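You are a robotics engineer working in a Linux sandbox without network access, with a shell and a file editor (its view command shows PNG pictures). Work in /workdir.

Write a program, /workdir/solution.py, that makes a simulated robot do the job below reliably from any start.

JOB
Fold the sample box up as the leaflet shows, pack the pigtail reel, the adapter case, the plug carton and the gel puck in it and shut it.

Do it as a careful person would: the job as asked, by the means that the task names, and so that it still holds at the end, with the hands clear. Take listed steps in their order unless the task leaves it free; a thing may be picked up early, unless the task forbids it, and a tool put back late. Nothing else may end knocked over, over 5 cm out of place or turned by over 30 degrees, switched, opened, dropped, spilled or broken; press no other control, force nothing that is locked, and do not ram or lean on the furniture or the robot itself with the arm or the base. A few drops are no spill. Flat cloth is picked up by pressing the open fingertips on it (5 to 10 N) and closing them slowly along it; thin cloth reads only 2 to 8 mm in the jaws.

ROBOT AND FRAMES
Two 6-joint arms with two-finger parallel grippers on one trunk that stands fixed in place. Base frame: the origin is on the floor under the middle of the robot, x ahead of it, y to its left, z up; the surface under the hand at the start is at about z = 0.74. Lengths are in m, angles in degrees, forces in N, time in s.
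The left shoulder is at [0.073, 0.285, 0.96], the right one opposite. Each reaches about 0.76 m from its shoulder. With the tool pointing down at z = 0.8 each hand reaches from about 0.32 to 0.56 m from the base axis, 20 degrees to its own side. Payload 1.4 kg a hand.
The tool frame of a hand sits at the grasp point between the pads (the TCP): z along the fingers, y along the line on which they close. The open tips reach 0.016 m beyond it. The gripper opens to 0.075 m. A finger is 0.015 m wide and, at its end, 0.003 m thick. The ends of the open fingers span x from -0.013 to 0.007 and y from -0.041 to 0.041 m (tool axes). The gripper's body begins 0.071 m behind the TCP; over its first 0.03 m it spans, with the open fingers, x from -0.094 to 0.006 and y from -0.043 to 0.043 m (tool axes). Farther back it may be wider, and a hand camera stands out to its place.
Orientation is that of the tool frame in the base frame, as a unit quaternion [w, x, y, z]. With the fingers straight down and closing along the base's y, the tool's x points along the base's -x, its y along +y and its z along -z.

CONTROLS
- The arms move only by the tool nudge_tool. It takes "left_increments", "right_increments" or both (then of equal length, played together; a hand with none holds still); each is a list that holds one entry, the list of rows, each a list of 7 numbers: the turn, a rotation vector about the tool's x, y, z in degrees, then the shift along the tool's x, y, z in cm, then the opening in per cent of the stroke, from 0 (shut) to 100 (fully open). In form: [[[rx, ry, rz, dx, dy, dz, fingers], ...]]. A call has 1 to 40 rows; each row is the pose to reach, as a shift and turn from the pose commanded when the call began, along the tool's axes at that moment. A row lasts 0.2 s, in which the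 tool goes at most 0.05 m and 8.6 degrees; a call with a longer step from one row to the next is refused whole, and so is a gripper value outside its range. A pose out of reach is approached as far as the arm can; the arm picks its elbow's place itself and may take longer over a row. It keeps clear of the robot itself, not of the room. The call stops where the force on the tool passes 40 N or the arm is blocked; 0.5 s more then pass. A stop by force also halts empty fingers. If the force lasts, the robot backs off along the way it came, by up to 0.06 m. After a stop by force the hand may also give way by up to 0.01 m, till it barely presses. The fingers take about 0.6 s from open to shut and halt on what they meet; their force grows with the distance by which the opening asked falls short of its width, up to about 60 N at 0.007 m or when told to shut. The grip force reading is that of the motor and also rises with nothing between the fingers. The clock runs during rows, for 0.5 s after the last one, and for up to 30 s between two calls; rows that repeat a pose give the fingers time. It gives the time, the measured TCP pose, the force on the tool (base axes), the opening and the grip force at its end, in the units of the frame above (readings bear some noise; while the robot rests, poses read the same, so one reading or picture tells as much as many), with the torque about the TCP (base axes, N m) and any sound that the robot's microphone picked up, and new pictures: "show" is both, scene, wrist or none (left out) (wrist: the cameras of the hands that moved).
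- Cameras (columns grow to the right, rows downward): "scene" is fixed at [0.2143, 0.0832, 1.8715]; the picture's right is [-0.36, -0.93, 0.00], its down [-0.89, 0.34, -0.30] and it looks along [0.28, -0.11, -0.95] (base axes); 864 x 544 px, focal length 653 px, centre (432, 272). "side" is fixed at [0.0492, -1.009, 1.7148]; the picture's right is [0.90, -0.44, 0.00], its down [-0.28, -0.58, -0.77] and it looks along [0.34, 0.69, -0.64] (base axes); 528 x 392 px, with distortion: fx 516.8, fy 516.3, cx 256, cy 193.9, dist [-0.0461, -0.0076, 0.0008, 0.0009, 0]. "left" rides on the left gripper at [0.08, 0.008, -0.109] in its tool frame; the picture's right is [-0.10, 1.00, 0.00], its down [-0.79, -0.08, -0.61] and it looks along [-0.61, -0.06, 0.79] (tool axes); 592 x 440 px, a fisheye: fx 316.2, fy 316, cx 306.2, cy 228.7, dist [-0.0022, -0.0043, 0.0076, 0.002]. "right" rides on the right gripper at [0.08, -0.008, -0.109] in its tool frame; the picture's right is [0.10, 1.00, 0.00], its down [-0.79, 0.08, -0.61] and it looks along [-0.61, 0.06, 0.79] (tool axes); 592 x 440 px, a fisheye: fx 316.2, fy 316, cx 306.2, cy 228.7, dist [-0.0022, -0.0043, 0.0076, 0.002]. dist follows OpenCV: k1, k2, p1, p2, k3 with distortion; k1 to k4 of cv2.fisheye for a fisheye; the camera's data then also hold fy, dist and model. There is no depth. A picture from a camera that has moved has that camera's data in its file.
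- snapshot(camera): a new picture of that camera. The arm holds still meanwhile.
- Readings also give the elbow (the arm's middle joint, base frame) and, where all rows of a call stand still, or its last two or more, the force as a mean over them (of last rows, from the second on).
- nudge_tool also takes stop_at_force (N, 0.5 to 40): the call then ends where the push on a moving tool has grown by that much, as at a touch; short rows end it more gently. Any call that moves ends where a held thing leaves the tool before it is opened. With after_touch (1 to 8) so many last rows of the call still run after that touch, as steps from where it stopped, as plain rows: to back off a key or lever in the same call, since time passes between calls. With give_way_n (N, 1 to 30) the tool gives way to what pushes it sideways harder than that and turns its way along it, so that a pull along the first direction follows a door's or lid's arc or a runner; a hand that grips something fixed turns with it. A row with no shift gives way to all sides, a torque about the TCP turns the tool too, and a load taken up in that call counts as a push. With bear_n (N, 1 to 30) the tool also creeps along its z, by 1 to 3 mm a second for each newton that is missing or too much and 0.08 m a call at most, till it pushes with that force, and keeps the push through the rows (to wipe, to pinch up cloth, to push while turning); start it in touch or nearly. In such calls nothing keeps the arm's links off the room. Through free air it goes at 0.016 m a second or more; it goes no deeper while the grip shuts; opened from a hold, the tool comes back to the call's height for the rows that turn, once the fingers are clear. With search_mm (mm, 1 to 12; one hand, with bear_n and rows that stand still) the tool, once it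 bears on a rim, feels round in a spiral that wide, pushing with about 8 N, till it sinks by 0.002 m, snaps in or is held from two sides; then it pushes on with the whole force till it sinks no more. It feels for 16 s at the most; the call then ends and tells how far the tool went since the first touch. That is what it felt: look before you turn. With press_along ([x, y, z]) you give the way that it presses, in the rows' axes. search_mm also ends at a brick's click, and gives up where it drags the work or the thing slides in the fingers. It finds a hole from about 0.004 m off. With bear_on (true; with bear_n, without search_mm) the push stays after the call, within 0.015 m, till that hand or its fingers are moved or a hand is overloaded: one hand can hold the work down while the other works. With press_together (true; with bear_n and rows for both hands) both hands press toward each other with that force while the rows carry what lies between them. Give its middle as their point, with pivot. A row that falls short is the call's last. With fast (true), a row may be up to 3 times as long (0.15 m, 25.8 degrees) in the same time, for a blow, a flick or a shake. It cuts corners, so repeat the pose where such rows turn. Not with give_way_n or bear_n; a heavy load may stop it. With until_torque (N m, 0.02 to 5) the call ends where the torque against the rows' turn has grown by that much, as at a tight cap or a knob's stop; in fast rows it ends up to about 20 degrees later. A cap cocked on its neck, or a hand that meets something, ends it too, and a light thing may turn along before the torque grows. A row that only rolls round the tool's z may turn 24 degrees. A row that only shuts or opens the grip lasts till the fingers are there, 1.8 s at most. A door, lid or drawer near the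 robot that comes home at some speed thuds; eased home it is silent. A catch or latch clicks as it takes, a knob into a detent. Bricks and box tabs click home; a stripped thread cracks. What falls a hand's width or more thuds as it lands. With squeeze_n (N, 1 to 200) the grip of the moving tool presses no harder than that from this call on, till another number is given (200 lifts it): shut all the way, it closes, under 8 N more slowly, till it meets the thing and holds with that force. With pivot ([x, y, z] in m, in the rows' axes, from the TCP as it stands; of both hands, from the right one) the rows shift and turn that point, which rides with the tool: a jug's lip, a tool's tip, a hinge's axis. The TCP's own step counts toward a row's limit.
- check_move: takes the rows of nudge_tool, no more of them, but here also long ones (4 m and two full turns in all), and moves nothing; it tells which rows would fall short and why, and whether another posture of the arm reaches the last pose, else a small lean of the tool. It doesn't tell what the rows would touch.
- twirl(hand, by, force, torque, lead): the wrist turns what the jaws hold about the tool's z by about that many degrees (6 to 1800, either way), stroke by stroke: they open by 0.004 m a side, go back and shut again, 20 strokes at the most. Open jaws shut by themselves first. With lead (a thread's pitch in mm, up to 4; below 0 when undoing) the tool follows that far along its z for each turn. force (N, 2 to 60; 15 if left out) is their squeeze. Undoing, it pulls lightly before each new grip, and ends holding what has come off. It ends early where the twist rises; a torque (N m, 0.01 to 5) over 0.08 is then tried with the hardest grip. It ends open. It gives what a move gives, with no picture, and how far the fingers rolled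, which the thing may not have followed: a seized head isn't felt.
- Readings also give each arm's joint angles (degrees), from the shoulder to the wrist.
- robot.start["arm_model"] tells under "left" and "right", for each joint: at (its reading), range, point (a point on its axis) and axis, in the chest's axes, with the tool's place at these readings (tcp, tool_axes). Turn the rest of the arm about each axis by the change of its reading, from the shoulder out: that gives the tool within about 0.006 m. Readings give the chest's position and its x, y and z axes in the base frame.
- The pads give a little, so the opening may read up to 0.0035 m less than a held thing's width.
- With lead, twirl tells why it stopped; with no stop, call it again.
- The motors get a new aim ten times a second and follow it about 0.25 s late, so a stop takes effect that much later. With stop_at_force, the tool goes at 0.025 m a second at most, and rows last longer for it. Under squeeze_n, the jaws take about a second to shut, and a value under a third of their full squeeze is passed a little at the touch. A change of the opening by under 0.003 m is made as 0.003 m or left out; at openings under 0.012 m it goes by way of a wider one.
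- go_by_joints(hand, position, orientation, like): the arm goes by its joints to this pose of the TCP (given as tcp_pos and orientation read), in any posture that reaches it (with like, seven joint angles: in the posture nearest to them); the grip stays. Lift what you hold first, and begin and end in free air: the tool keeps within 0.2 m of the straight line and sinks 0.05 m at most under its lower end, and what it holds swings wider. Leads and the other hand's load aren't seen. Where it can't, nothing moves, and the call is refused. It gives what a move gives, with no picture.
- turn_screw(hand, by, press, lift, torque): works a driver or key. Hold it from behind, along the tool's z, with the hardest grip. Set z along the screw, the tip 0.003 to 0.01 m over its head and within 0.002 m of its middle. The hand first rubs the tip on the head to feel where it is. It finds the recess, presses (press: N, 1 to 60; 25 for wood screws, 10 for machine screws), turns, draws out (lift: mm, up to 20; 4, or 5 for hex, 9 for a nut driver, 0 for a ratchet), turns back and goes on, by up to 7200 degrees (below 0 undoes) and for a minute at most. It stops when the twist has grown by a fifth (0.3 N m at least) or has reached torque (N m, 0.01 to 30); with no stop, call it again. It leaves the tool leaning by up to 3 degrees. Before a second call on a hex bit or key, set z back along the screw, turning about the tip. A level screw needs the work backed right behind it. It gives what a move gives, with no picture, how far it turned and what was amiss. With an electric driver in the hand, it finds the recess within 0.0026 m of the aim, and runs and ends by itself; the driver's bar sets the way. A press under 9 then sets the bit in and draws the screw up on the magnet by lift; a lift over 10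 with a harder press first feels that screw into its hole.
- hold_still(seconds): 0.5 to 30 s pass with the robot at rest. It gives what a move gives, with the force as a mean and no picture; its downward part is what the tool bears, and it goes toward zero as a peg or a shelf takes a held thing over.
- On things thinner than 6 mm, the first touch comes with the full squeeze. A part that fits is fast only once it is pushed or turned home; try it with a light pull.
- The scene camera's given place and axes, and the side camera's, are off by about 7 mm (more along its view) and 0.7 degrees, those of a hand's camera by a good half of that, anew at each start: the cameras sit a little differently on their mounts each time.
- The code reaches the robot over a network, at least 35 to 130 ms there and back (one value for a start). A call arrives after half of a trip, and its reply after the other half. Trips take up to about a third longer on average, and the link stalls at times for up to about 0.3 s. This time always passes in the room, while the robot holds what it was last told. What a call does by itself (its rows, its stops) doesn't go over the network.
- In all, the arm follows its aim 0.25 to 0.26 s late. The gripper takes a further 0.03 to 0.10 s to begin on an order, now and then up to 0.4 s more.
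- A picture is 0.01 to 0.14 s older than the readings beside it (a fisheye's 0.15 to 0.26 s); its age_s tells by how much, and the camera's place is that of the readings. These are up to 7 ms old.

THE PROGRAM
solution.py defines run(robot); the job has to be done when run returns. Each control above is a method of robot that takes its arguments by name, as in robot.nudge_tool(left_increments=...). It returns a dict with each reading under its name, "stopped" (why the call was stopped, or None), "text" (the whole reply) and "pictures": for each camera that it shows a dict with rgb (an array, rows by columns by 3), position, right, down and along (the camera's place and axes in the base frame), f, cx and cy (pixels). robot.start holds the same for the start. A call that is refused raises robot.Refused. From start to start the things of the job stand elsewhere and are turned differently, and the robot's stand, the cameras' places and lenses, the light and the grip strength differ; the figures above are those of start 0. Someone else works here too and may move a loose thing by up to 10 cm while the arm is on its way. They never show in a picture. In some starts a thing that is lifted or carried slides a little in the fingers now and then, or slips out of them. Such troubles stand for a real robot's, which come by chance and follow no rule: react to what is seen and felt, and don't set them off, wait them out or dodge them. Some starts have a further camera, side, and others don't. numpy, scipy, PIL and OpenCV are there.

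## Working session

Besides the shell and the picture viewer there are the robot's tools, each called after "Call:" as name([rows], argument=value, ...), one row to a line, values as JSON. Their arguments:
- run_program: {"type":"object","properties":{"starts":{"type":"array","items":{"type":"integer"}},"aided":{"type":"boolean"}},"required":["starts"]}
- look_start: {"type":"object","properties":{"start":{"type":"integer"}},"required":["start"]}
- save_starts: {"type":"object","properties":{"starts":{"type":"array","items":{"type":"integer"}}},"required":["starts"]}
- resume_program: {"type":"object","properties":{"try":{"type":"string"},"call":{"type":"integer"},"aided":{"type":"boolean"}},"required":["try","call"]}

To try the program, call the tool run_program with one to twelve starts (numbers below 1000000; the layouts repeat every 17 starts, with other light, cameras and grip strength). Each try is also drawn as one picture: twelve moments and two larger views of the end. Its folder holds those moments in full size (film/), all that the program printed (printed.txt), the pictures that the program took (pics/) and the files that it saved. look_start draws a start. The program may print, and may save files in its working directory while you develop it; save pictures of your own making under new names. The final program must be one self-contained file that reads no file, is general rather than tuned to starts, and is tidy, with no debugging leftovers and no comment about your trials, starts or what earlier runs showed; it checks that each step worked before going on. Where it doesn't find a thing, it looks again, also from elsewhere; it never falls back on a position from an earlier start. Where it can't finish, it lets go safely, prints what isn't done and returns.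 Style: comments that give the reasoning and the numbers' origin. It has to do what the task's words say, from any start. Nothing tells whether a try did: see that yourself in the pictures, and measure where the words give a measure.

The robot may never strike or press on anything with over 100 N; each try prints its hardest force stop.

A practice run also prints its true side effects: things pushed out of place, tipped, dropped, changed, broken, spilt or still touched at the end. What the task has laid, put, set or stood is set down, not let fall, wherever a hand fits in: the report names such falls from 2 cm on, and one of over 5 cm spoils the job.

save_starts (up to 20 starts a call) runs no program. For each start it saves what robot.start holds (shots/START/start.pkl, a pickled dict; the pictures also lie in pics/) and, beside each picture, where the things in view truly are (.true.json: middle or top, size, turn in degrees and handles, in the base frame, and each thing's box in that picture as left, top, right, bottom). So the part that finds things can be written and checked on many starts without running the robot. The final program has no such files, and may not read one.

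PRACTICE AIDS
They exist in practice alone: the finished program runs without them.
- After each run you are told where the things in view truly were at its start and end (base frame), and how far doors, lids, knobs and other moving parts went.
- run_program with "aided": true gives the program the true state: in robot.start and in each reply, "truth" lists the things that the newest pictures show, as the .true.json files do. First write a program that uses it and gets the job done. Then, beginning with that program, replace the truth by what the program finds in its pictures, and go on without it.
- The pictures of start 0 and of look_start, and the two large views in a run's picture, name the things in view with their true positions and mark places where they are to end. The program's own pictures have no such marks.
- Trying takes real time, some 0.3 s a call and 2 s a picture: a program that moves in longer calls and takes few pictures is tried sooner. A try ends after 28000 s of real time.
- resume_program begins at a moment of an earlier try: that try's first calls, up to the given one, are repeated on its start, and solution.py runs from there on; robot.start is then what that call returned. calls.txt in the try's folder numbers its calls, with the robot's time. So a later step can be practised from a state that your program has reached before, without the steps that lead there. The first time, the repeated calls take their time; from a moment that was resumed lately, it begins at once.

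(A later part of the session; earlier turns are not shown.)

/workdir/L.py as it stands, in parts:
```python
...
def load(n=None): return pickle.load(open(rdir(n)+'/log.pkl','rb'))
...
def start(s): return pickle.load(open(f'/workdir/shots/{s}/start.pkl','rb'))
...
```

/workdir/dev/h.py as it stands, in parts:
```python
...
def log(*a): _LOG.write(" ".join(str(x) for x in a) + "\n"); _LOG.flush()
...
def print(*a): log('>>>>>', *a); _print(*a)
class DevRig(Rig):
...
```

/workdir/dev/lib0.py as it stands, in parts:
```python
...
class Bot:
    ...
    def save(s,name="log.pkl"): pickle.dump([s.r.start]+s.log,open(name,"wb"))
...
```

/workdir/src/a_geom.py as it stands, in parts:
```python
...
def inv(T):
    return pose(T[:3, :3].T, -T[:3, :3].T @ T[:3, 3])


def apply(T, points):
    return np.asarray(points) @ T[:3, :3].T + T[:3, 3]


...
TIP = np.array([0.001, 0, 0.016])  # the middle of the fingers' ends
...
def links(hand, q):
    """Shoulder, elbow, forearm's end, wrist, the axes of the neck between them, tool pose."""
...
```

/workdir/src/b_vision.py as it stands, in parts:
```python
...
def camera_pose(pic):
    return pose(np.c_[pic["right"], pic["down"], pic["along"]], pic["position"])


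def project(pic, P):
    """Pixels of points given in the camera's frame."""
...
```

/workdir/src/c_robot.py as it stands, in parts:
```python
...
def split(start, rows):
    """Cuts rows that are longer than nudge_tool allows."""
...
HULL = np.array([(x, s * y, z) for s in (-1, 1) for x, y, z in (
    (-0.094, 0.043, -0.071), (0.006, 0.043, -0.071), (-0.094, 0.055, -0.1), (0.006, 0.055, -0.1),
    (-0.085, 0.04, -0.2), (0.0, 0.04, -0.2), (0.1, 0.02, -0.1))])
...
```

```bash
cd /workdir && ls runs/064_start3 | grep -v '^p[0-9]' ; ./lgf 196 300 1 220; cat runs/064_start3/printed.txt | head
```

```text
calls.txt
ck_clear_table.pkl
ck_lay_out.pkl
ck_sides_up.pkl
film
film.png
log.txt
pics
printed.txt
solution.py
[199] look right 121/2 r tip[45 -2 28] miss[-1 -4 -2][0 0 0] g0.0/39 F[-1 -1  1] e[ 3 10 -1]1 S-=76/82
[202] look right 124/1 r tip[44 -3 35] miss[-1 -1  1][0 0 0] g0.0/40 F[ 0  0 -2] e[ 3 10 -1]1 E-+=12/8
[206] look left 96/1 l tip[-121   -2   32] miss[ 1 -1  1][0 0 0] g0.0/39 F[0 0 1] e[ 3 10  0]1 
[209] look left 101/0 l tip[-119    0   32] miss[ 0 -1  0][0 0 0] g0.0/39 F[-1 -1  0] e[ 3 10  0]1 
[221] over 146 11: l tip[-60   2  22] miss[ 3  2 -1][ 0 -1  0] g0.0/39 F[-6 -2  8] e[ 3 11  0]1 S-=145/80 E--=-25/0 E-+=-27/8
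[224] look left 84/0 l tip[-74   2  77] miss[-5  3 -2][0 1 0] g0.0/39 F[-1  0 -2] e[ 3 10  0]1 S-=85/85 E--=-9/-10 E-+=-5/8
[225] laid over: l tip[-74   2  77] miss[-5  3 -2][0 1 0] g0.0/39 F[-1  0 -2] e[ 3 10  0]1 
[228] look left 104/7 l tip[-92 100  61] miss[-1  1 -2][0 0 0] g49.7/0 F[0 0 1] e[ 3 10  0]1 
[231] look left 104/7 l tip[-92  99  56] miss[ 0 -1  0][0 0 0] g49.7/0 F[-2 -3  0] e[ 3 10  0]1 
[234] pinched: l tip[-87 104  28] miss[2 1 4][0 0 0] g2.1/52 F[-1  0  3] e[ 3 10  0]1 E-+=7/8
[237] held: l tip[-72  50  29] miss[ 2 -1  4][0 0 0] g2.1/52 F[2 1 3] e[ 3 10  0]1 E-+=140/8
[241] look left 193/2 l tip[-71  76  70] miss[1 1 5][0 0 0] g30.1/0 F[ 0 -2 -2] e[4 9 0]1 E-+=81/83
[244] look left 76/3 l tip[-107  -98   61] miss[ 1 -1 -2][0 0 0] g50.1/0 F[0 0 1] e[3 8 0]2 
[247] look left 74/1 l tip[-102 -100   56] miss[0 0 0][0 0 0] g50.1/0 F[-1  0  1] e[3 7 0]2 
[250] pinched: l tip[-75 -95  26] miss[-1  1  1][1 1 0] g2.3/53 F[-2 -3  1] e[3 7 0]2 E--=40/-9
[253] held: l tip[-75 -50  26] miss[-2  1  1][-1  0  0] g2.3/52 F[-1  2  2] e[3 7 0]2 E--=140/40
[257] look left 122/3 l tip[-70 -79  67] miss[ 2 -1  2][ 0  0 -1] g29.9/0 F[-1 -1 -1] e[4 7 0]2 E--=81/83
[264] survey: 272/2 164/0 139/0 e[ 2  7 -1]2 S-=84/87 E--=81/79 E-+=81/81
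[267] look left 136/1 l tip[-44   0  33] miss[1 0 1][0 0 0] g0.0/36 F[1 0 0] e[ 2  7 -1]1 E--=81/80
[271] look right 34/0 r tip[129  -2  26] miss[ 3 -2 -2][0 0 0] g0.0/37 F[0 1 1] e[2 7 0]1 
[274] look right 98/0 r tip[123  -3  29] miss[ 2 -3 -1][-1  0  0] g0.0/38 F[1 0 0] e[2 7 0]1 
[277] look right 104/0 r tip[120   1  31] miss[1 2 0][0 0 0] g0.0/38 F[ 1 -1  1] e[2 7 0]1 
[291] over 125 12: r tip[72  3 30] miss[2 3 1][1 0 0] g0.0/38 F[ 3 -1  2] e[1 6 0]1 S+=122/76 E++=2/8
[294] look right 101/1 r tip[97 -2 97] miss[21 -2 10][ 0 -4  0] g0.0/38 F[0 1 0] e[2 6 0]1 S+=76/76 E+-=-0/5 E++=8/8
[295] laid over: r tip[97 -2 97] miss[21 -2 10][ 0 -4  0] g0.0/38 F[0 1 0] e[2 6 0]1 
[298] look right 43/0 r tip[148  -1  42] miss[25 -2 12][ 0 -5  0] g0.0/37 F[0 1 1] e[2 6 0]1 E+-=-0/3
While folding the ears in: the right hand hasn't got the card.
While folding the ears in: the right hand hasn't got the card.
While folding the ears in: the right hand hasn't got the card.
While folding the ears in: the right hand hasn't got the card.
```

```bash
cd /workdir && cat > dev/g2.py <<'EOF'

_call = DevRig.call
def call(self, control, **a):
    r = _call(self, control, **a)
    if control == "nudge_tool" and "right_increments" in a and 270 < self.n < 296:
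        arm = self.arms["right"]
        log(f"[{self.n}] rows {len(a['right_increments'][0])} last", np.round(a["right_increments"][0][-1], 1), "cmd", arm.command[:3, 3], "read", arm.reading[:3, 3], r["right_contact_force"], "L", self.arms["left"].reading[:3, 3], [l[:150] for l in r["text"].split("\n") if not re.match(r"(left|right)_(tcp|ori|cont|wrist|fing|joint|elb)|chest|time", l)])
    return r
DevRig.call = call
STAGES = STAGES[:4]
EOF
./mk g2; echo "064_start3 sides_up" > resume.txt
```

```text
(no output)
```

Call:
resume_program(try="064_start3", call=196, aided=true)

```text
start 3: the program ran to its end; ended at 471 s after 140 calls; force stops 0; side effects: none; picture: runs/065_start3/film.png
truly, at the start (base frame, m): sample box middle [0.437, -0.002, 0.741], turned -111.0 degrees; pigtail reel middle [0.441, 0.243, 0.75], turned 174.0 degrees; sample box inside top [0.439, -0.002, 0.743], turned -111.0 degrees; adapter case middle [0.431, -0.383, 0.75], turned -8.0 degrees; plug carton middle [0.508, 0.404, 0.749], turned -147.0 degrees; gel puck middle [0.651, -0.26, 0.749], turned 160.0 degrees; sample box right front ear middle [0.301, -0.071, 0.741], turned to -0.0 degrees (shut 90.0, open 0.0); sample box right side middle [0.396, -0.108, 0.741], turned to 0.0 degrees (shut 90.0, open 0.0); sample box front wall middle [0.344, 0.034, 0.741], turned to -0.0 degrees (shut 90.0, open 0.0); sample box wall top middle [0.32, 0.043, 0.741], turned to -0.0 degrees (shut 90.0, open 0.0); sample box right back ear middle [0.488, -0.143, 0.741], turned to 0.0 degrees (shut 90.0, open 0.0); sample box inner wall middle [0.297, 0.052, 0.741], turned to 0.0 degrees (shut 90.0, open 0.0); sample box back wall middle [0.53, -0.037, 0.741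], turned to -0.0 degrees (shut 90.0, open 0.0); sample box right lid wing middle [0.583, -0.169, 0.741], turned to 0.0 degrees (shut 90.0, open 0.0); sample box left front ear middle [0.383, 0.141, 0.741], turned to -0.0 degrees (shut 90.0, open 0.0); sample box left side middle [0.478, 0.105, 0.741], turned to 0.0 degrees (shut 90.0, open 0.0)
truly, at the end (base frame, m): sample box middle [0.376, -0.036, 0.742], turned -95.0 degrees; pigtail reel middle [0.367, 0.423, 0.75], turned -153.0 degrees; sample box inside top [0.378, -0.036, 0.743], turned -95.0 degrees; adapter case middle [0.355, -0.431, 0.75], turned 0.0 degrees; plug carton middle [0.508, 0.404, 0.749], turned -147.0 degrees; gel puck middle [0.447, -0.43, 0.749], turned 144.0 degrees; sample box right side middle [0.368, -0.13, 0.764], turned to 83.3 degrees (shut 90.0, open 0.0); sample box right front ear middle [0.293, -0.095, 0.767], turned to 81.0 degrees (shut 90.0, open 0.0); sample box right back ear middle [0.447, -0.112, 0.767], turned to 81.3 degrees (shut 90.0, open 0.0); sample box left side middle [0.385, 0.058, 0.764], turned to 83.1 degrees (shut 90.0, open 0.0); sample box left front ear middle [0.305, 0.037, 0.767], turned to 80.9 degrees (shut 90.0, open 0.0); sample box right lid wing middle [0.562, -0.158, 0.742], turned to 0.1 degrees (shut 90.0, open 0.0); sample box left back ear middle [0.46, 0.026, 0.767], turned to 81.1 degrees (shut 90.0, open 0.0); sample box front wall middle [0.278, -0.027, 0.742], turned to 0.3 degrees (shut 90.0, open 0.0); sample box wall top middle [0.252, -0.024, 0.742], turned to -0.1 degrees (shut 90.0, open 0.0); sample box inner wall middle [0.226, -0.022, 0.742], turned to 0.0 degrees (shut 90.0, open 0.0)
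truly, parts that move: sample box right front ear turns from 90 (shut) to 0 (open) degrees: -0 at the start, -18.8 to 139.9 on the way, 81 at the end; sample box right side turns from 90 (shut) to 0 (open) degrees: 0 at the start, 0 to 142.9 on the way, 83.3 at the end; sample box front wall turns from 90 (shut) to 0 (open) degrees: -0 at the start, -0 to 1.1 on the way, 0.3 at the end; sample box wall top turns from 90 (shut) to 0 (open) degrees: -0 at the start, -0.1 to 0.3 on the way, -0.1 at the end; sample box right back ear turns from 90 (shut) to 0 (open) degrees: 0 at the start, -19.7 to 140.4 on the way, 81.3 at the end; sample box inner wall turns from 90 (shut) to 0 (open) degrees: 0 at the start, 0 to 0.1 on the way, 0 at the end; sample box back wall turns from 90 (shut) to 0 (open) degrees: -0 at the start, -4.6 to 2.8 on the way, 0 at the end; sample box right lid wing turns from 90 (shut) to 0 (open) degrees: 0 at the start, 0 to 0.1 on the way, 0.1 at the end
```

```bash
cd /workdir && ./lgf 270 298 1 260
```

```text
[271] look left 108/3 l tip[-44  -3  35] miss[ 4 -2  2][1 0 0] g0.0/36 F[-1  0  1] e[ 2  7 -1]2 
[273] rows 11 last [ 5.4  4.5 18.1 -7.2 16.3 16.7  0. ] cmd [ 0.313 -0.351  0.93 ] read [ 0.358 -0.167  0.784] [0.3, 0.3, 0.0] L [0.376 0.011 0.755] ["right joints allow a turn about the tool's z of: [90.0, -150.0]"]
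[275] look right 38/0 r tip[128   1  27] miss[ 2  1 -1][0 0 0] g0.0/37 F[0 1 1] e[2 7 0]2 
[276] rows 1 last [-2.2  0.3 -0.2 -0.4  1.3 -0.9  0. ] cmd [ 0.359 -0.167  0.777] read [ 0.365 -0.158  0.787] [-0.4, 0.0, 0.0] L [0.375 0.011 0.755] ["right joints allow a turn about the tool's z of: [90.0, -150.0]"]
[278] look right 103/0 r tip[122   2  31] miss[0 2 1][0 0 0] g0.0/38 F[ 2 -1  0] e[2 7 0]2 
[279] rows 3 last [-2.5 -2.   0.2 -1.1  3.7 -0.7  0. ] cmd [ 0.362 -0.154  0.786] read [ 0.369 -0.128  0.793] [-0.7, -2.3, 0.2] L [0.375 0.011 0.755] ["right joints allow a turn about the tool's z of: [90.0, -150.0]"]
[280] rows 2 last [0.5 0.2 0.  0.  0.9 0.2 0. ] cmd [ 0.372 -0.117  0.793] read [ 0.369 -0.122  0.792] [-1.0, -3.5, -0.2] L [0.375 0.011 0.755] ["right joints allow a turn about the tool's z of: [90.0, -150.0]"]
[281] rows 1 last [ 0.4  0.2 -0.   0.1  0.4  0.3  0. ] cmd [ 0.372 -0.107  0.791] read [ 0.369 -0.121  0.793] [-1.1, -4.0, 1.9] L [0.375 0.011 0.755] ["right joints allow a turn about the tool's z of: [90.0, -150.0]"]
[282] rows 1 last [-1.  -0.3  0.1 -0.1  0.5  0.   0. ] cmd [ 0.371 -0.103  0.788] read [ 0.369 -0.12   0.792] [-1.7, -5.3, 1.7] L [0.375 0.011 0.755] ["right joints allow a turn about the tool's z of: [90.0, -150.0]"]
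[283] rows 1 last [-0.9 -0.2  0.1 -0.1  0.5  0.1  0. ] cmd [ 0.372 -0.098  0.788] read [ 0.369 -0.117  0.791] [-1.0, -5.0, 2.5] L [0.375 0.011 0.756] ["right joints allow a turn about the tool's z of: [90.0, -150.0]"]
[284] rows 1 last [-0.6 -0.1  0.1 -0.   0.5  0.3  0. ] cmd [ 0.373 -0.092  0.787] read [ 0.37  -0.114  0.79 ] [-1.6, -6.3, 2.6] L [0.375 0.011 0.756] ["right joints allow a turn about the tool's z of: [80.0, -150.0]"]
[285] rows 1 last [ 0.3 -0.2 -0.  -0.1  0.2  0.3  0. ] cmd [ 0.374 -0.087  0.784] read [ 0.37  -0.108  0.787] [-0.7, -3.5, 1.7] L [0.375 0.012 0.755] ["right joints allow a turn about the tool's z of: [80.0, -150.0]"]
[286] rows 1 last [ 1.1  0.2 -0.1  0.2  0.   0.7  0. ] cmd [ 0.375 -0.085  0.781] read [ 0.371 -0.104  0.783] [-3.6, -4.1, 6.0] L [0.375 0.012 0.755] ["right joints allow a turn about the tool's z of: [80.0, -160.0]"]
[287] rows 1 last [ 1.1  0.5 -0.1  0.3 -0.2  0.5  0. ] cmd [ 0.375 -0.085  0.774] read [ 0.371 -0.103  0.782] [-3.0, -4.6, 8.8] L [0.375 0.012 0.755] ["right joints allow a turn about the tool's z of: [80.0, -160.0]"]
[288] rows 1 last [-0.4  0.   0.   0.1  0.2  0.1  0. ] cmd [ 0.373 -0.086  0.768] read [ 0.371 -0.102  0.782] [-1.1, -4.6, 8.2] L [0.375 0.012 0.755] ["right joints allow a turn about the tool's z of: [80.0, -160.0]"]
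[289] rows 1 last [-0.4  0.   0.1  0.   0.2  0.1  0. ] cmd [ 0.372 -0.084  0.766] read [ 0.371 -0.101  0.781] [0.3, -3.8, 8.5] L [0.375 0.012 0.755] ["right joints allow a turn about the tool's z of: [80.0, -160.0]"]
[290] rows 1 last [-0.4  0.   0.1  0.   0.2  0.1  0. ] cmd [ 0.372 -0.082  0.765] read [ 0.371 -0.101  0.78 ] [-1.4, -5.3, 8.2] L [0.375 0.012 0.755] ["right joints allow a turn about the tool's z of: [80.0, -160.0]"]
[292] over 145 10: r tip[62  2 24] miss[-2  2  1][0 0 0] g0.0/38 F[5 1 8] e[2 6 0]2 S+=143/76 E+-=-19/0 E++=-20/8
[293] rows 9 last [ 3.3 -0.9 -1.  -1.6 -2.2 -8.4  0. ] cmd [ 0.372 -0.08   0.764] read [ 0.372 -0.108  0.837] [0.2, -0.1, -1.1] L [0.375 0.012 0.755] ["right joints allow a turn about the tool's z of: [90.0, -150.0]"]
[295] look right 120/0 r tip[73  2 80] miss[5 3 1][ 1 -1  0] g0.0/38 F[ 0  0 -1] e[2 7 0]2 S+=84/84 E+-=-6/0 E++=-2/8
[296] laid over: r tip[73  2 80] miss[5 3 1][ 1 -1  0] g0.0/38 F[ 0  0 -1] e[2 7 0]2 
```

```bash
cd /workdir && cat runs/*/log.txt | grep '!!' | sed -E 's/^\[[0-9]+\] //; s/-?[0-9]+(\.[0-9]+)?/N/g' | sort | uniq -c | sort -rn | cut -c1-260 | head -40
```

```text
     17 !! stopped in row N (left hand): the held thing left the tool; the commanded pose is now the measured one ['stopped in row N (left hand): the held thing left the tool; the commanded pose is now the measured one']
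      5 !! None ['left hand out of reach, approached as far as the arm can: row N (row N: joint N at its end (N is at the shoulder); short by N m and N degrees)']
      5 !! None ['heard: click, click']
      2 !! None ['stops so far: N, the hardest at N N']
      2 !! None ["right hand out of reach, approached as far as the arm can: row N (row N: the arm would meet the robot's body; short by N m and N degrees)"]
      1 !! stopped in row N (left hand): the force on the tool passed its limit at N N (the readings are from after the stop); the commanded pose is now the measured one ['stops so far: N, the hardest at N N', 'stopped in row N (left hand): the force on the to
      1 !! stopped (left hand): the force on the tool passed its limit at N N (the readings are from after the stop); the commanded pose is now the measured one ['stops so far: N, the hardest at N N', 'stopped (left hand): the force on the tool passed its limi
      1 !! None ['the right forearm leant on something, up to N N']
      1 !! None ['right hand out of reach, approached as far as the arm can: row N (row N: the arm would meet the other arm; short by N m and N degrees)']
      1 !! None ["left hand out of reach, approached as far as the arm can: row N (row N: the arm would meet the robot's body; short by N m and N degrees)"]
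```

```bash
cd /workdir && cat > solution.py <<'EOF'
def run(robot):
    print(robot.start["text"]); print(robot.start["stopped"])
    r = robot.nudge_tool(right_increments=[[[0,0,0,0,0,-2,0],[0,0,0,0,0,-4,0],[0,0,0,0,0,-6,0],[0,0,0,0,0,-6,0]]], show="none")
    print(r["right_tcp_pos"])
EOF
```

```text
(no output)
```

Call:
resume_program(try="064_start3", call=284, aided=false)

```text
start 3: the program ran to its end; ended at 395 s after 1 calls; force stops 0; side effects: wb box is still touched; picture: runs/066_start3/film.png
truly, at the start (base frame, m): sample box middle [0.437, -0.002, 0.741], turned -111.0 degrees; pigtail reel middle [0.441, 0.243, 0.75], turned 174.0 degrees; sample box inside top [0.439, -0.002, 0.743], turned -111.0 degrees; adapter case middle [0.431, -0.383, 0.75], turned -8.0 degrees; plug carton middle [0.508, 0.404, 0.749], turned -147.0 degrees; gel puck middle [0.651, -0.26, 0.749], turned 160.0 degrees; sample box right front ear middle [0.301, -0.071, 0.741], turned to -0.0 degrees (shut 90.0, open 0.0); sample box right side middle [0.396, -0.108, 0.741], turned to 0.0 degrees (shut 90.0, open 0.0); sample box front wall middle [0.344, 0.034, 0.741], turned to -0.0 degrees (shut 90.0, open 0.0); sample box wall top middle [0.32, 0.043, 0.741], turned to -0.0 degrees (shut 90.0, open 0.0); sample box right back ear middle [0.488, -0.143, 0.741], turned to 0.0 degrees (shut 90.0, open 0.0); sample box inner wall middle [0.297, 0.052, 0.741], turned to 0.0 degrees (shut 90.0, open 0.0); sample box back wall middle [0.53, -0.037, 0.741], turned to -0.0 degrees (shut 90.0, open 0.0); sample box right lid wing middle [0.583, -0.169, 0.741], turned to 0.0 degrees (shut 90.0, open 0.0); sample box left front ear middle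 [0.383, 0.141, 0.741], turned to -0.0 degrees (shut 90.0, open 0.0); sample box left side middle [0.478, 0.105, 0.741], turned to 0.0 degrees (shut 90.0, open 0.0)
truly, at the end (base frame, m): sample box middle [0.376, -0.034, 0.741], turned -96.0 degrees; pigtail reel middle [0.367, 0.423, 0.75], turned -153.0 degrees; sample box inside top [0.378, -0.034, 0.743], turned -96.0 degrees; adapter case middle [0.355, -0.431, 0.75], turned 0.0 degrees; plug carton middle [0.508, 0.404, 0.749], turned -147.0 degrees; gel puck middle [0.447, -0.43, 0.749], turned 144.0 degrees; sample box left side middle [0.386, 0.06, 0.764], turned to 83.7 degrees (shut 90.0, open 0.0); sample box right side middle [0.366, -0.13, 0.764], turned to 76.1 degrees (shut 90.0, open 0.0); sample box left front ear middle [0.306, 0.04, 0.767], turned to 80.8 degrees (shut 90.0, open 0.0); sample box left back ear middle [0.46, 0.027, 0.767], turned to 81.2 degrees (shut 90.0, open 0.0); sample box front wall middle [0.277, -0.024, 0.742], turned to 0.5 degrees (shut 90.0, open 0.0); sample box back wall middle [0.475, -0.044, 0.741], turned to -0.0 degrees (shut 90.0, open 0.0); sample box right front ear middle [0.265, -0.12, 0.763], turned to -0.1 degrees (shut 90.0, open 0.0); sample box right back ear middle [0.464, -0.137, 0.764], turned to 7.5 degrees (shut 90.0, open 0.0); sample box wall top middle [0.252, -0.021, 0.742], turned to -0.1 degrees (shut 90.0, open 0.0); sample box inner wall middle [0.226, -0.018, 0.742], turned to 0.0 degrees (shut 90.0, open 0.0)
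truly, parts that move: sample box right front ear turns from 90 (shut) to 0 (open) degrees: -0 at the start, -0.1 to -0 on the way, -0.1 at the end; sample box right side turns from 90 (shut) to 0 (open) degrees: 0 at the start, 0 to 119.2 on the way, 76.1 at the end; sample box front wall turns from 90 (shut) to 0 (open) degrees: -0 at the start, -0 to 1 on the way, 0.5 at the end; sample box wall top turns from 90 (shut) to 0 (open) degrees: -0 at the start, -0.1 to -0 on the way, -0.1 at the end; sample box right back ear turns from 90 (shut) to 0 (open) degrees: 0 at the start, 0 to 7.8 on the way, 7.5 at the end; sample box inner wall turns from 90 (shut) to 0 (open) degrees: 0 at the start, 0 to 0 on the way, 0 at the end; sample box back wall turns from 90 (shut) to 0 (open) degrees: -0 at the start, -4.6 to 0.1 on the way, -0 at the end; sample box right lid wing turns from 90 (shut) to 0 (open) degrees: 0 at the start, 0 to 0.1 on the way, 0.1 at the end
time: 393.7
left_tcp_pos: [0.3774, 0.0163, 0.7595]
left_orientation: [0.008, 0.04, 0.974, -0.223]
left_contact_force: [-0.3, -0.6, 1.8]
left_wrist_torque: [-0.02, -0.03, 0.02]
left_finger_gap: 0.0
left_finger_force: 0.1
left_joint angles: [30.7, 45.8, 0.0, 97.8, 22.7, 67.9, 28.6]
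left_elbow: [0.24, 0.1929, 1.1439]
right_tcp_pos: [0.371, -0.1134, 0.7875]
right_orientation: [0.085, -0.01, 0.996, -0.029]
right_contact_force: [-0.2, -1.4, 2.7]
right_wrist_torque: [0.0, 0.0, 0.02]
right_finger_gap: 0.0
right_finger_force: 37.5
right_joint angles: [31.2, 34.0, 0.0, 105.4, 33.9, 97.9, 29.5]
right_elbow: [0.2031, -0.2131, 1.179]
right joints allow a turn about the tool's z of: [90.0, -150.0]
chest position: [-0.0002, -0.0, 0.9601]
chest axes: [[1.0, 0.0, 0.0001], [0.0, 1.0, 0.0], [-0.0001, 0.0, 1.0]]
None
[0.3631, -0.1124, 0.8348]
```

```bash
cd /workdir && cat > solution.py <<'EOF'
def run(robot):
    s = robot.start
    print({k: s[k] for k in s if k.endswith(("tcp_pos", "contact_force", "finger_force", "time"))})
    for k in range(3):
        s = robot.nudge_tool(right_increments=[[[0,0,0,0,0.3,0.1,0]]], show="none")
        print({k: s[k] for k in s if k.endswith(("tcp_pos", "contact_force", "finger_force", "time"))}, s["stopped"], [k for k in s if not k.startswith(("left", "right"))])
EOF
```

```text
(no output)
```

Call:
resume_program(try="064_start3", call=283, aided=false)

```text
start 3: the program ran to its end; ended at 395 s after 3 calls; force stops 0; side effects: wb box is still touched; wb box right side is still touched; picture: runs/067_start3/film.png
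truly, at the start (base frame, m): sample box middle [0.437, -0.002, 0.741], turned -111.0 degrees; pigtail reel middle [0.441, 0.243, 0.75], turned 174.0 degrees; sample box inside top [0.439, -0.002, 0.743], turned -111.0 degrees; adapter case middle [0.431, -0.383, 0.75], turned -8.0 degrees; plug carton middle [0.508, 0.404, 0.749], turned -147.0 degrees; gel puck middle [0.651, -0.26, 0.749], turned 160.0 degrees; sample box right front ear middle [0.301, -0.071, 0.741], turned to -0.0 degrees (shut 90.0, open 0.0); sample box right side middle [0.396, -0.108, 0.741], turned to 0.0 degrees (shut 90.0, open 0.0); sample box front wall middle [0.344, 0.034, 0.741], turned to -0.0 degrees (shut 90.0, open 0.0); sample box wall top middle [0.32, 0.043, 0.741], turned to -0.0 degrees (shut 90.0, open 0.0); sample box right back ear middle [0.488, -0.143, 0.741], turned to 0.0 degrees (shut 90.0, open 0.0); sample box inner wall middle [0.297, 0.052, 0.741], turned to 0.0 degrees (shut 90.0, open 0.0); sample box back wall middle [0.53, -0.037, 0.741], turned to -0.0 degrees (shut 90.0, open 0.0); sample box right lid wing middle [0.583, -0.169, 0.741], turned to 0.0 degrees (shut 90.0, open 0.0); sample box left front ear middle [0.383, 0.141, 0.741], turned to -0.0 degrees (shut 90.0, open 0.0); sample box left side middle [0.478, 0.105, 0.741], turned to 0.0 degrees (shut 90.0, open 0.0)
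truly, at the end (base frame, m): sample box middle [0.376, -0.034, 0.741], turned -96.0 degrees; pigtail reel middle [0.367, 0.423, 0.75], turned -153.0 degrees; sample box inside top [0.378, -0.034, 0.743], turned -96.0 degrees; adapter case middle [0.355, -0.431, 0.75], turned 0.0 degrees; plug carton middle [0.508, 0.404, 0.749], turned -147.0 degrees; gel puck middle [0.447, -0.43, 0.749], turned 144.0 degrees; sample box right side middle [0.368, -0.115, 0.762], turned to 116.5 degrees (shut 90.0, open 0.0); sample box left side middle [0.386, 0.06, 0.764], turned to 83.7 degrees (shut 90.0, open 0.0); sample box left front ear middle [0.306, 0.04, 0.767], turned to 80.8 degrees (shut 90.0, open 0.0); sample box left back ear middle [0.46, 0.027, 0.767], turned to 81.2 degrees (shut 90.0, open 0.0); sample box right back ear middle [0.466, -0.124, 0.761], turned to 2.4 degrees (shut 90.0, open 0.0); sample box right front ear middle [0.267, -0.105, 0.762], turned to -0.1 degrees (shut 90.0, open 0.0); sample box front wall middle [0.278, -0.024, 0.742], turned to 0.6 degrees (shut 90.0, open 0.0); sample box back wall middle [0.475, -0.044, 0.741], turned to 0.0 degrees (shut 90.0, open 0.0); sample box wall top middle [0.252, -0.021, 0.742], turned to -0.1 degrees (shut 90.0, open 0.0); sample box inner wall middle [0.227, -0.019, 0.742], turned to 0.0 degrees (shut 90.0, open 0.0)
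truly, parts that move: sample box right front ear turns from 90 (shut) to 0 (open) degrees: -0 at the start, -0.1 to -0 on the way, -0.1 at the end; sample box right side turns from 90 (shut) to 0 (open) degrees: 0 at the start, 0 to 119.2 on the way, 116.5 at the end; sample box front wall turns from 90 (shut) to 0 (open) degrees: -0 at the start, -0 to 1 on the way, 0.6 at the end; sample box wall top turns from 90 (shut) to 0 (open) degrees: -0 at the start, -0.1 to -0 on the way, -0.1 at the end; sample box right back ear turns from 90 (shut) to 0 (open) degrees: 0 at the start, 0 to 7.8 on the way, 2.4 at the end; sample box inner wall turns from 90 (shut) to 0 (open) degrees: 0 at the start, 0 to 0 on the way, 0 at the end; sample box back wall turns from 90 (shut) to 0 (open) degrees: -0 at the start, -4.6 to 0.1 on the way, 0 at the end; sample box right lid wing turns from 90 (shut) to 0 (open) degrees: 0 at the start, 0 to 0.1 on the way, 0.1 at the end
{'time': 392.2, 'left_tcp_pos': [0.3767, 0.0189, 0.7559], 'left_contact_force': [-0.4, 0.5, 20.6], 'left_finger_force': 35.8, 'right_tcp_pos': [0.3716, -0.1117, 0.7898], 'right_contact_force': [-0.6, -5.3, 4.7], 'right_finger_force': 37.4}
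{'time': 393.7, 'left_tcp_pos': [0.3775, 0.0166, 0.7595], 'left_contact_force': [0.0, 0.8, 2.7], 'left_finger_force': 0.0, 'right_tcp_pos': [0.371, -0.1134, 0.7876], 'right_contact_force': [0.1, -1.9, 1.6], 'right_finger_force': 37.6} None ['stopped', 'text', 'time', 'chest position', 'chest axes', 'pictures']
{'time': 394.5, 'left_tcp_pos': [0.3775, 0.0166, 0.7595], 'left_contact_force': [-1.6, 0.6, 3.1], 'left_finger_force': 0.1, 'right_tcp_pos': [0.3708, -0.1134, 0.7876], 'right_contact_force': [0.0, -2.2, 1.4], 'right_finger_force': 37.6} None ['stopped', 'text', 'time', 'chest position', 'chest axes', 'pictures']
{'time': 395.3, 'left_tcp_pos': [0.3775, 0.0166, 0.7595], 'left_contact_force': [-0.9, 0.6, 2.3], 'left_finger_force': 0.0, 'right_tcp_pos': [0.3705, -0.114, 0.7882], 'right_contact_force': [-0.6, -2.8, -0.1], 'right_finger_force': 37.6} None ['stopped', 'text', 'time', 'chest position', 'chest axes', 'pictures']
```

```bash
cd /workdir && cat > solution.py <<'EOF'
def run(robot):
    def p(s): print([s[k] for k in s if k.endswith(("tcp_pos", "contact_force", "finger_force", "time"))], s["stopped"], [l for l in s["text"].split("\n") if not l.startswith(("left_", "right_", "time", "chest", "right joints allow"))])
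    for k in range(2): p(robot.hold_still(seconds=1))
    for k in range(3):
        p(robot.nudge_tool(right_increments=[[[0,0,0,0,0.3,0.1,0]]], show="none"))
EOF
```

```text
(no output)
```

Call:
resume_program(try="064_start3", call=283, aided=false)

```text
start 3: the program ran to its end; ended at 399 s after 5 calls; force stops 0; side effects: wb box is still touched; wb box right side is still touched; picture: runs/068_start3/film.png
truly, at the start (base frame, m): sample box middle [0.437, -0.002, 0.741], turned -111.0 degrees; pigtail reel middle [0.441, 0.243, 0.75], turned 174.0 degrees; sample box inside top [0.439, -0.002, 0.743], turned -111.0 degrees; adapter case middle [0.431, -0.383, 0.75], turned -8.0 degrees; plug carton middle [0.508, 0.404, 0.749], turned -147.0 degrees; gel puck middle [0.651, -0.26, 0.749], turned 160.0 degrees; sample box right front ear middle [0.301, -0.071, 0.741], turned to -0.0 degrees (shut 90.0, open 0.0); sample box right side middle [0.396, -0.108, 0.741], turned to 0.0 degrees (shut 90.0, open 0.0); sample box front wall middle [0.344, 0.034, 0.741], turned to -0.0 degrees (shut 90.0, open 0.0); sample box wall top middle [0.32, 0.043, 0.741], turned to -0.0 degrees (shut 90.0, open 0.0); sample box right back ear middle [0.488, -0.143, 0.741], turned to 0.0 degrees (shut 90.0, open 0.0); sample box inner wall middle [0.297, 0.052, 0.741], turned to 0.0 degrees (shut 90.0, open 0.0); sample box back wall middle [0.53, -0.037, 0.741], turned to -0.0 degrees (shut 90.0, open 0.0); sample box right lid wing middle [0.583, -0.169, 0.741], turned to 0.0 degrees (shut 90.0, open 0.0); sample box left front ear middle [0.383, 0.141, 0.741], turned to -0.0 degrees (shut 90.0, open 0.0); sample box left side middle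 [0.478, 0.105, 0.741], turned to 0.0 degrees (shut 90.0, open 0.0)
truly, at the end (base frame, m): sample box middle [0.376, -0.034, 0.741], turned -96.0 degrees; pigtail reel middle [0.367, 0.423, 0.75], turned -153.0 degrees; sample box inside top [0.378, -0.034, 0.743], turned -96.0 degrees; adapter case middle [0.355, -0.431, 0.75], turned 0.0 degrees; plug carton middle [0.508, 0.404, 0.749], turned -147.0 degrees; gel puck middle [0.447, -0.43, 0.749], turned 144.0 degrees; sample box right side middle [0.368, -0.115, 0.762], turned to 116.3 degrees (shut 90.0, open 0.0); sample box left side middle [0.386, 0.06, 0.764], turned to 83.7 degrees (shut 90.0, open 0.0); sample box left front ear middle [0.306, 0.04, 0.767], turned to 80.8 degrees (shut 90.0, open 0.0); sample box left back ear middle [0.46, 0.027, 0.767], turned to 81.2 degrees (shut 90.0, open 0.0); sample box right back ear middle [0.466, -0.124, 0.761], turned to 2.5 degrees (shut 90.0, open 0.0); sample box right front ear middle [0.267, -0.105, 0.762], turned to -0.1 degrees (shut 90.0, open 0.0); sample box front wall middle [0.278, -0.024, 0.742], turned to 0.6 degrees (shut 90.0, open 0.0); sample box back wall middle [0.475, -0.044, 0.741], turned to 0.0 degrees (shut 90.0, open 0.0); sample box wall top middle [0.252, -0.021, 0.742], turned to -0.1 degrees (shut 90.0, open 0.0); sample box inner wall middle [0.227, -0.019, 0.742], turned to 0.0 degrees (shut 90.0, open 0.0)
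truly, parts that move: sample box right front ear turns from 90 (shut) to 0 (open) degrees: -0 at the start, -0.1 to -0 on the way, -0.1 at the end; sample box right side turns from 90 (shut) to 0 (open) degrees: 0 at the start, 0 to 119.1 on the way, 116.3 at the end; sample box front wall turns from 90 (shut) to 0 (open) degrees: -0 at the start, -0 to 0.6 on the way, 0.6 at the end; sample box wall top turns from 90 (shut) to 0 (open) degrees: -0 at the start, -0.1 to -0 on the way, -0.1 at the end; sample box right back ear turns from 90 (shut) to 0 (open) degrees: 0 at the start, 0 to 6.4 on the way, 2.5 at the end; sample box inner wall turns from 90 (shut) to 0 (open) degrees: 0 at the start, 0 to 0 on the way, 0 at the end; sample box back wall turns from 90 (shut) to 0 (open) degrees: -0 at the start, -2.2 to -0 on the way, 0 at the end; sample box right lid wing turns from 90 (shut) to 0 (open) degrees: 0 at the start, 0 to 0 on the way, 0 at the end
[394.4, [0.3775, 0.0166, 0.7595], [0.0, 0.8, 2.5], 0.0, [0.3712, -0.1141, 0.7879], [0.6, -0.7, 0.7], 38.1] None []
[396.1, [0.3775, 0.0166, 0.7595], [0.3, 0.7, 2.4], 0.1, [0.3711, -0.1142, 0.788], [0.1, -1.6, 1.3], 37.9] None []
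[396.9, [0.3775, 0.0166, 0.7596], [-0.2, -0.4, 2.1], 0.1, [0.3707, -0.1136, 0.788], [-0.3, -2.1, 1.3], 38.4] None []
[397.7, [0.3775, 0.0166, 0.7596], [0.5, -0.7, 1.3], 0.0, [0.3706, -0.1135, 0.7878], [-0.5, -3.1, 1.2], 37.8] None []
[398.5, [0.3775, 0.0166, 0.7596], [-0.1, 0.7, 2.0], 0.0, [0.3705, -0.114, 0.7881], [-1.0, -2.5, 1.5], 37.9] None []
```

```bash
cd /workdir && awk '{ if (match($0,/^\[[0-9]+\]/)) n=substr($0,2,RLENGTH-2)+0; if (n>=268 && n<=335) print }' runs/064_start1/log.txt | sed -E 's/box [0-9. -]+ y-?[0-9]+ t0 //' | cut -c1-170; sed -n '305,314p' runs/064_start1/calls.txt; cat > solution.py <<'EOF'
def run(robot):
    s = robot.start
    print([(k, s[k]) for k in s if k.endswith(("tcp_pos", "contact_force", "angles", "elbow", "orientation"))])
    robot.snapshot(camera="scene"); robot.snapshot(camera="left")
EOF
```

```text
[269] survey: 266/3 187/2 153/1 e[10 -2 -1]-1 S-=86/85 E--=81/82 E-+=81/82
[272] look left 118/0 l tip[-47   1  32] miss[ 1 -2  0][0 0 0] g0.0/42 F[ 0 -1  1] e[10 -2 -1]-1 E--=81/85
[276] look right 105/0 r tip[124  -2  27] miss[-1 -4 -3][0 0 0] g0.0/41 F[ 0  0 -1] e[10 -2  0]-1 
[279] look right 91/0 r tip[123   0  29] miss[ 1  0 -2][0 0 0] g0.0/42 F[ 1 -1  0] e[10 -2  0]-1 
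[294] over 148 12: r tip[61  0 21] miss[-2  0 -2][0 1 0] g0.0/41 F[6 0 9] e[10 -3  0]-1 S+=147/76 E+-=-29/-0 E++=-32/14
[297] look right 116/0 r tip[71  4 78] miss[5 2 0][ 0 -1  0] g0.0/42 F[ 0  0 -1] e[10 -2  0]-1 S+=86/86 E+-=-12/-0 E++=-4/14
[298] laid over: r tip[71  4 78] miss[5 2 0][ 0 -1  0] g0.0/42 F[ 0  0 -1] e[10 -2  0]-1 
[301] look right 89/2 r tip[ 87 104  63] miss[ 1 -1  0][ 0 -1 -1] g50.2/0 F[ 1 -3  0] e[10 -2  0]0 
[304] look right 85/5 r tip[ 86 103  57] miss[ 0 -2  0][-1  0  0] g50.2/0 F[ 1 -4 -1] e[10 -2  0]0 
[307] pinched: r tip[ 84 104  21] miss[-2  2 -3][0 0 0] g2.1/54 F[0 1 3] e[10 -2  0]0 E++=13/14
[310] held: r tip[72 48 22] miss[-2 -2 -3][-1  1  0] g2.1/54 F[-1  1 -1] e[10 -2  0]0 E++=140/14
[311] !! None ['the right forearm leant on something, up to 13 N']
[314] look right 208/16 r tip[59 78 68] miss[-3 -1  3][0 1 0] g30.0/0 F[ 0 -1 -1] e[ 9 -3  0]0 E++=81/83
[317] look right 79/18 r tip[102 -97  57] miss[ 2  0 -4][-1 -1 -1] g50.0/0 F[0 0 1] e[ 9 -3  0]0 E+-=-12/-2
[320] look right 81/19 r tip[ 99 -98  57] miss[0 1 2][0 0 0] g50.0/0 F[-1  1  0] e[ 9 -3  0]0 
[323] pinched: r tip[ 76 -96  25] miss[1 1 0][ 0 -1  0] g2.1/54 F[ 0 -2 -1] e[ 8 -1  0]-1 E+-=38/-3
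[326] held: r tip[ 74 -50  25] miss[1 1 0][-1  0  0] g2.1/54 F[2 0 1] e[ 8 -1  0]-1 S+=85/86 E+-=140/37
[330] look right 164/2 r tip[ 69 -75  69] miss[-3  2  4][0 0 0] g30.0/0 F[-1 -1 -1] e[ 9 -2  0]-0 S+=86/86 E+-=81/83
305 423.8 s nudge_tool
306 425.6 s nudge_tool
307 425.7 s snapshot
308 431.8 s nudge_tool
309 436.4 s hold_still
310 436.5 s snapshot
311 439.5 s nudge_tool
312 441.3 s nudge_tool
313 442.4 s hold_still
314 442.5 s snapshot
```

Call:
resume_program(try="064_start1", call=310, aided=false)

```text
start 1: the program ran to its end; ended at 437 s after 2 calls; force stops 0; side effects: wb box is still touched; wb box right back ear is still touched; picture: runs/069_start1/film.png
truly, at the start (base frame, m): sample box middle [0.436, -0.007, 0.741], turned -73.0 degrees; pigtail reel middle [0.51, 0.22, 0.75], turned 156.0 degrees; sample box inside top [0.438, -0.007, 0.743], turned -73.0 degrees; adapter case middle [0.564, -0.189, 0.75], turned -126.0 degrees; plug carton middle [0.364, 0.269, 0.749], turned -146.0 degrees; gel puck middle [0.501, -0.315, 0.749], turned -162.0 degrees; sample box left front ear middle [0.306, 0.073, 0.741], turned to -0.0 degrees (shut 90.0, open 0.0); sample box left side middle [0.404, 0.102, 0.741], turned to 0.0 degrees (shut 90.0, open 0.0); sample box front wall middle [0.341, -0.036, 0.741], turned to -0.0 degrees (shut 90.0, open 0.0); sample box wall top middle [0.317, -0.043, 0.741], turned to -0.0 degrees (shut 90.0, open 0.0); sample box inner wall middle [0.292, -0.051, 0.741], turned to 0.0 degrees (shut 90.0, open 0.0); sample box left back ear middle [0.498, 0.13, 0.741], turned to 0.0 degrees (shut 90.0, open 0.0); sample box back wall middle [0.531, 0.021, 0.741], turned to -0.0 degrees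 (shut 90.0, open 0.0); sample box right front ear middle [0.372, -0.146, 0.741], turned to -0.0 degrees (shut 90.0, open 0.0); sample box left lid wing middle [0.594, 0.149, 0.741], turned to 0.0 degrees (shut 90.0, open 0.0); sample box right side middle [0.469, -0.117, 0.741], turned to 0.0 degrees (shut 90.0, open 0.0)
truly, at the end (base frame, m): sample box middle [0.368, -0.033, 0.741], turned -92.0 degrees; pigtail reel middle [0.451, 0.433, 0.75], turned -149.0 degrees; sample box inside top [0.37, -0.033, 0.743], turned -92.0 degrees; adapter case middle [0.43, -0.423, 0.75], turned -180.0 degrees; plug carton middle [0.35, 0.43, 0.749], turned -180.0 degrees; gel puck middle [0.352, -0.424, 0.749], turned -173.0 degrees; sample box right back ear middle [0.42, -0.111, 0.765], turned to 139.9 degrees (shut 90.0, open 0.0); sample box left side middle [0.371, 0.06, 0.764], turned to 85.5 degrees (shut 90.0, open 0.0); sample box right side middle [0.366, -0.126, 0.764], turned to 86.1 degrees (shut 90.0, open 0.0); sample box left front ear middle [0.292, 0.034, 0.766], turned to 81.3 degrees (shut 90.0, open 0.0); sample box left back ear middle [0.447, 0.033, 0.766], turned to 80.9 degrees (shut 90.0, open 0.0); sample box back wall middle [0.467, -0.036, 0.742], turned to 0.0 degrees (shut 90.0, open 0.0); sample box front wall middle [0.269, -0.031, 0.742], turned to 0.6 degrees (shut 90.0, open 0.0); sample box wall top middle [0.243, -0.03, 0.742], turned to -0.0 degrees (shut 90.0, open 0.0); sample box right front ear middle [0.264, -0.13, 0.764], turned to -12.4 degrees (shut 90.0, open 0.0); sample box right lid wing middle [0.561, -0.143, 0.742], turned to 0.1 degrees (shut 90.0, open 0.0)
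truly, parts that move: sample box left front ear turns from 90 (shut) to 0 (open) degrees: -0 at the start, -30.8 to 140.4 on the way, 81.3 at the end; sample box left side turns from 90 (shut) to 0 (open) degrees: 0 at the start, 0 to 147.4 on the way, 85.5 at the end; sample box front wall turns from 90 (shut) to 0 (open) degrees: -0 at the start, -0 to 1 on the way, 0.6 at the end; sample box wall top turns from 90 (shut) to 0 (open) degrees: -0 at the start, -0 to -0 on the way, -0 at the end; sample box inner wall turns from 90 (shut) to 0 (open) degrees: 0 at the start, 0 to 0 on the way, 0 at the end; sample box left back ear turns from 90 (shut) to 0 (open) degrees: 0 at the start, -34.5 to 139.9 on the way, 80.9 at the end; sample box back wall turns from 90 (shut) to 0 (open) degrees: -0 at the start, -4.4 to 2.7 on the way, 0 at the end; sample box right front ear turns from 90 (shut) to 0 (open) degrees: -0 at the start, -29 to -0 on the way, -12.4 at the end
[('left_tcp_pos', [0.3692, 0.0234, 0.7539]), ('left_orientation', [-0.023, -0.049, 0.981, -0.184]), ('left_contact_force', [0.0, 2.3, 21.3]), ('left_joint angles', [30.7, 46.3, 0.0, 97.9, 25.9, 71.0, 38.2]), ('left_elbow', [0.241, 0.192, 1.1418]), ('right_tcp_pos', [0.4118, -0.1146, 0.7754]), ('right_orientation', [-0.009, 0.926, -0.378, -0.001]), ('right_contact_force', [0.3, 2.5, -0.1]), ('right_joint angles', [33.7, 37.9, 0.0, 103.0, 38.3, 89.4, -101.9]), ('right_elbow', [0.2121, -0.1989, 1.1681])]
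```

```bash
cd /workdir && ls runs/069_start1/pics runs/069_start1/film; python3 -c "
from PIL import Image
import glob
f=sorted(glob.glob('runs/069_start1/film/*'))
print([Image.open(x).size for x in f][-3:])
p=sorted(glob.glob('runs/069_start1/pics/*.png'))
ims=[Image.open(x).convert('RGB') for x in p[-2:]]+[Image.open(f[-1]).convert('RGB')]
W=sum(i.width for i in ims[:2]);H=max(i.height for i in ims[:2])+ims[2].height
m=Image.new('RGB',(W,H));m.paste(ims[0],(0,0));m.paste(ims[1],(ims[0].width,0));m.paste(ims[2],(0,max(i.height for i in ims[:2])));m.save('pics/m.png')
"
```

```text
runs/069_start1/film:
00_0s.png
01_23s.png
02_49s.png
03_77s.png
04_103s.png
05_130s.png
06_154s.png
07_193s.png
08_245s.png
09_306s.png
10_382s.png
11_437s.png

runs/069_start1/pics:
352_right.json
352_right.png
353_scene.json
353_scene.png
354_left.json
354_left.png
[(640, 400), (640, 400), (640, 400)]
```

View /workdir/pics/m.png

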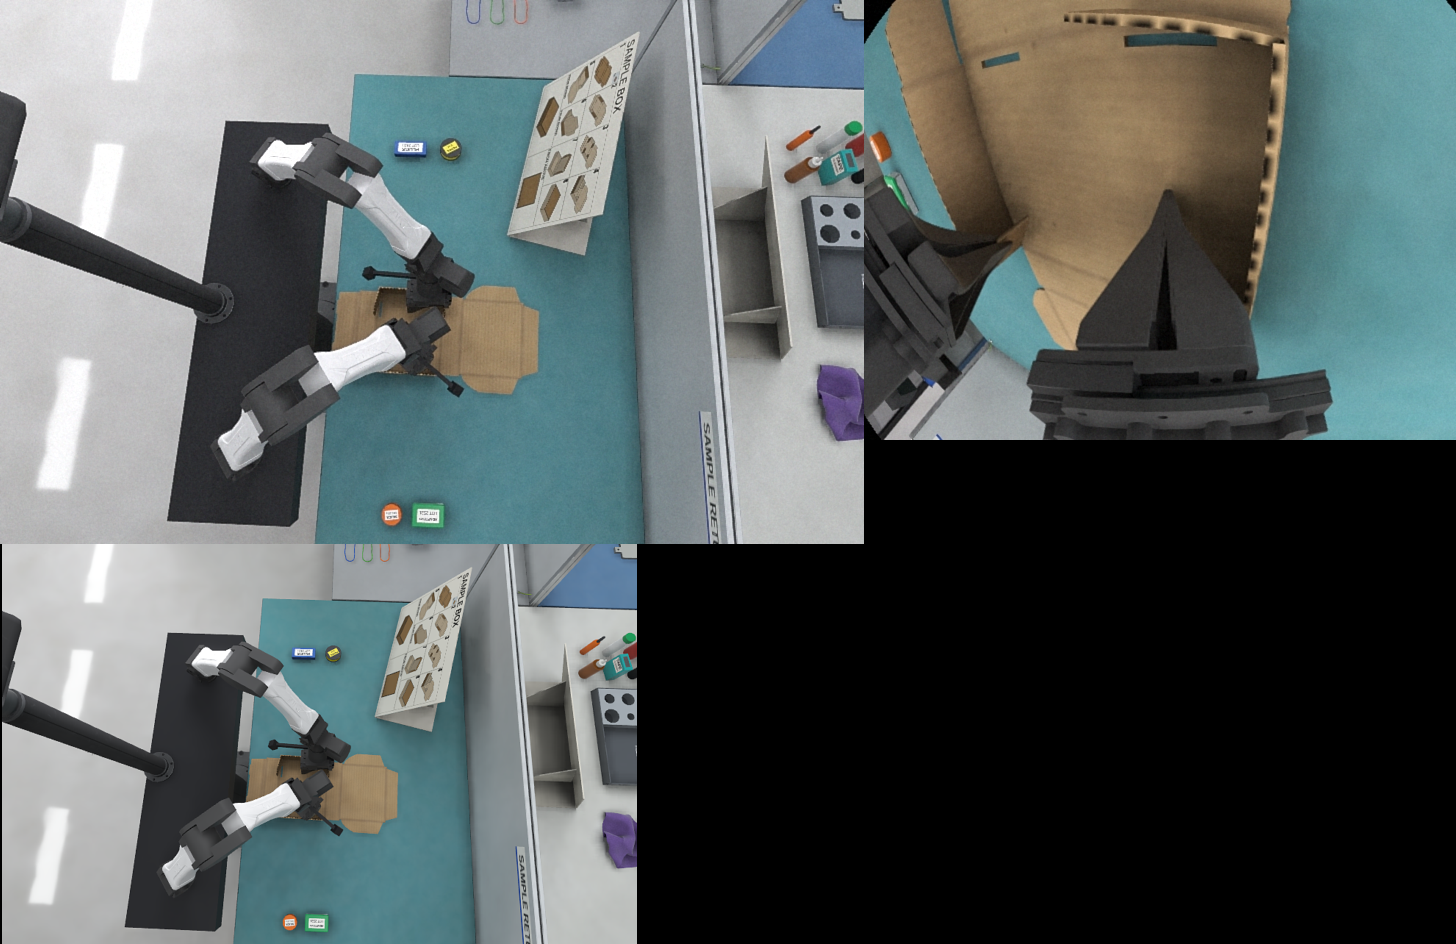

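```bash
cd /workdir && ./mk && cat > t18.py <<'EOF'
from solution import *
import json
from PIL import Image
pic=json.load(open('runs/069_start1/pics/353_scene.json')); print(pic.keys())
pic=pic.get('camera',pic)
im=np.array(Image.open('runs/069_start1/pics/353_scene.png').convert('RGB'))
im=cv2.resize(im,None,fx=3,fy=3,interpolation=cv2.INTER_CUBIC)
C=camera_pose(pic)
for hand,q in (('left',[30.7,46.3,97.9,25.9,71,38.2]),('right',[33.7,37.9,103,38.3,89.4,-101.9])):
    S,E,F,W,N,T=links(hand,np.array(q)); print(T[:3,3],F,W)
    for P,c in zip([E,F,W,apply(T,TIP),*apply(T,HULL)],[(255,0,0),(255,255,0),(0,255,0),(0,0,255)]+[(255,0,255)]*20):
        u=project(pic,apply(inv(C),P))*3; cv2.circle(im,tuple(u.astype(int)),5,c,-1)
Image.fromarray(im[450:1350,800:1700]).save('pics/m.png')
EOF
python3 t18.py
```

```text
dict_keys(['position', 'right', 'down', 'along', 'f', 'cx', 'cy', 'age_s'])
[0.369 0.023 0.754] [0.406 0.094 0.979] [0.417 0.088 0.906]
[ 0.412 -0.115  0.775] [ 0.379 -0.087  1.016] [ 0.38  -0.087  0.942]
```

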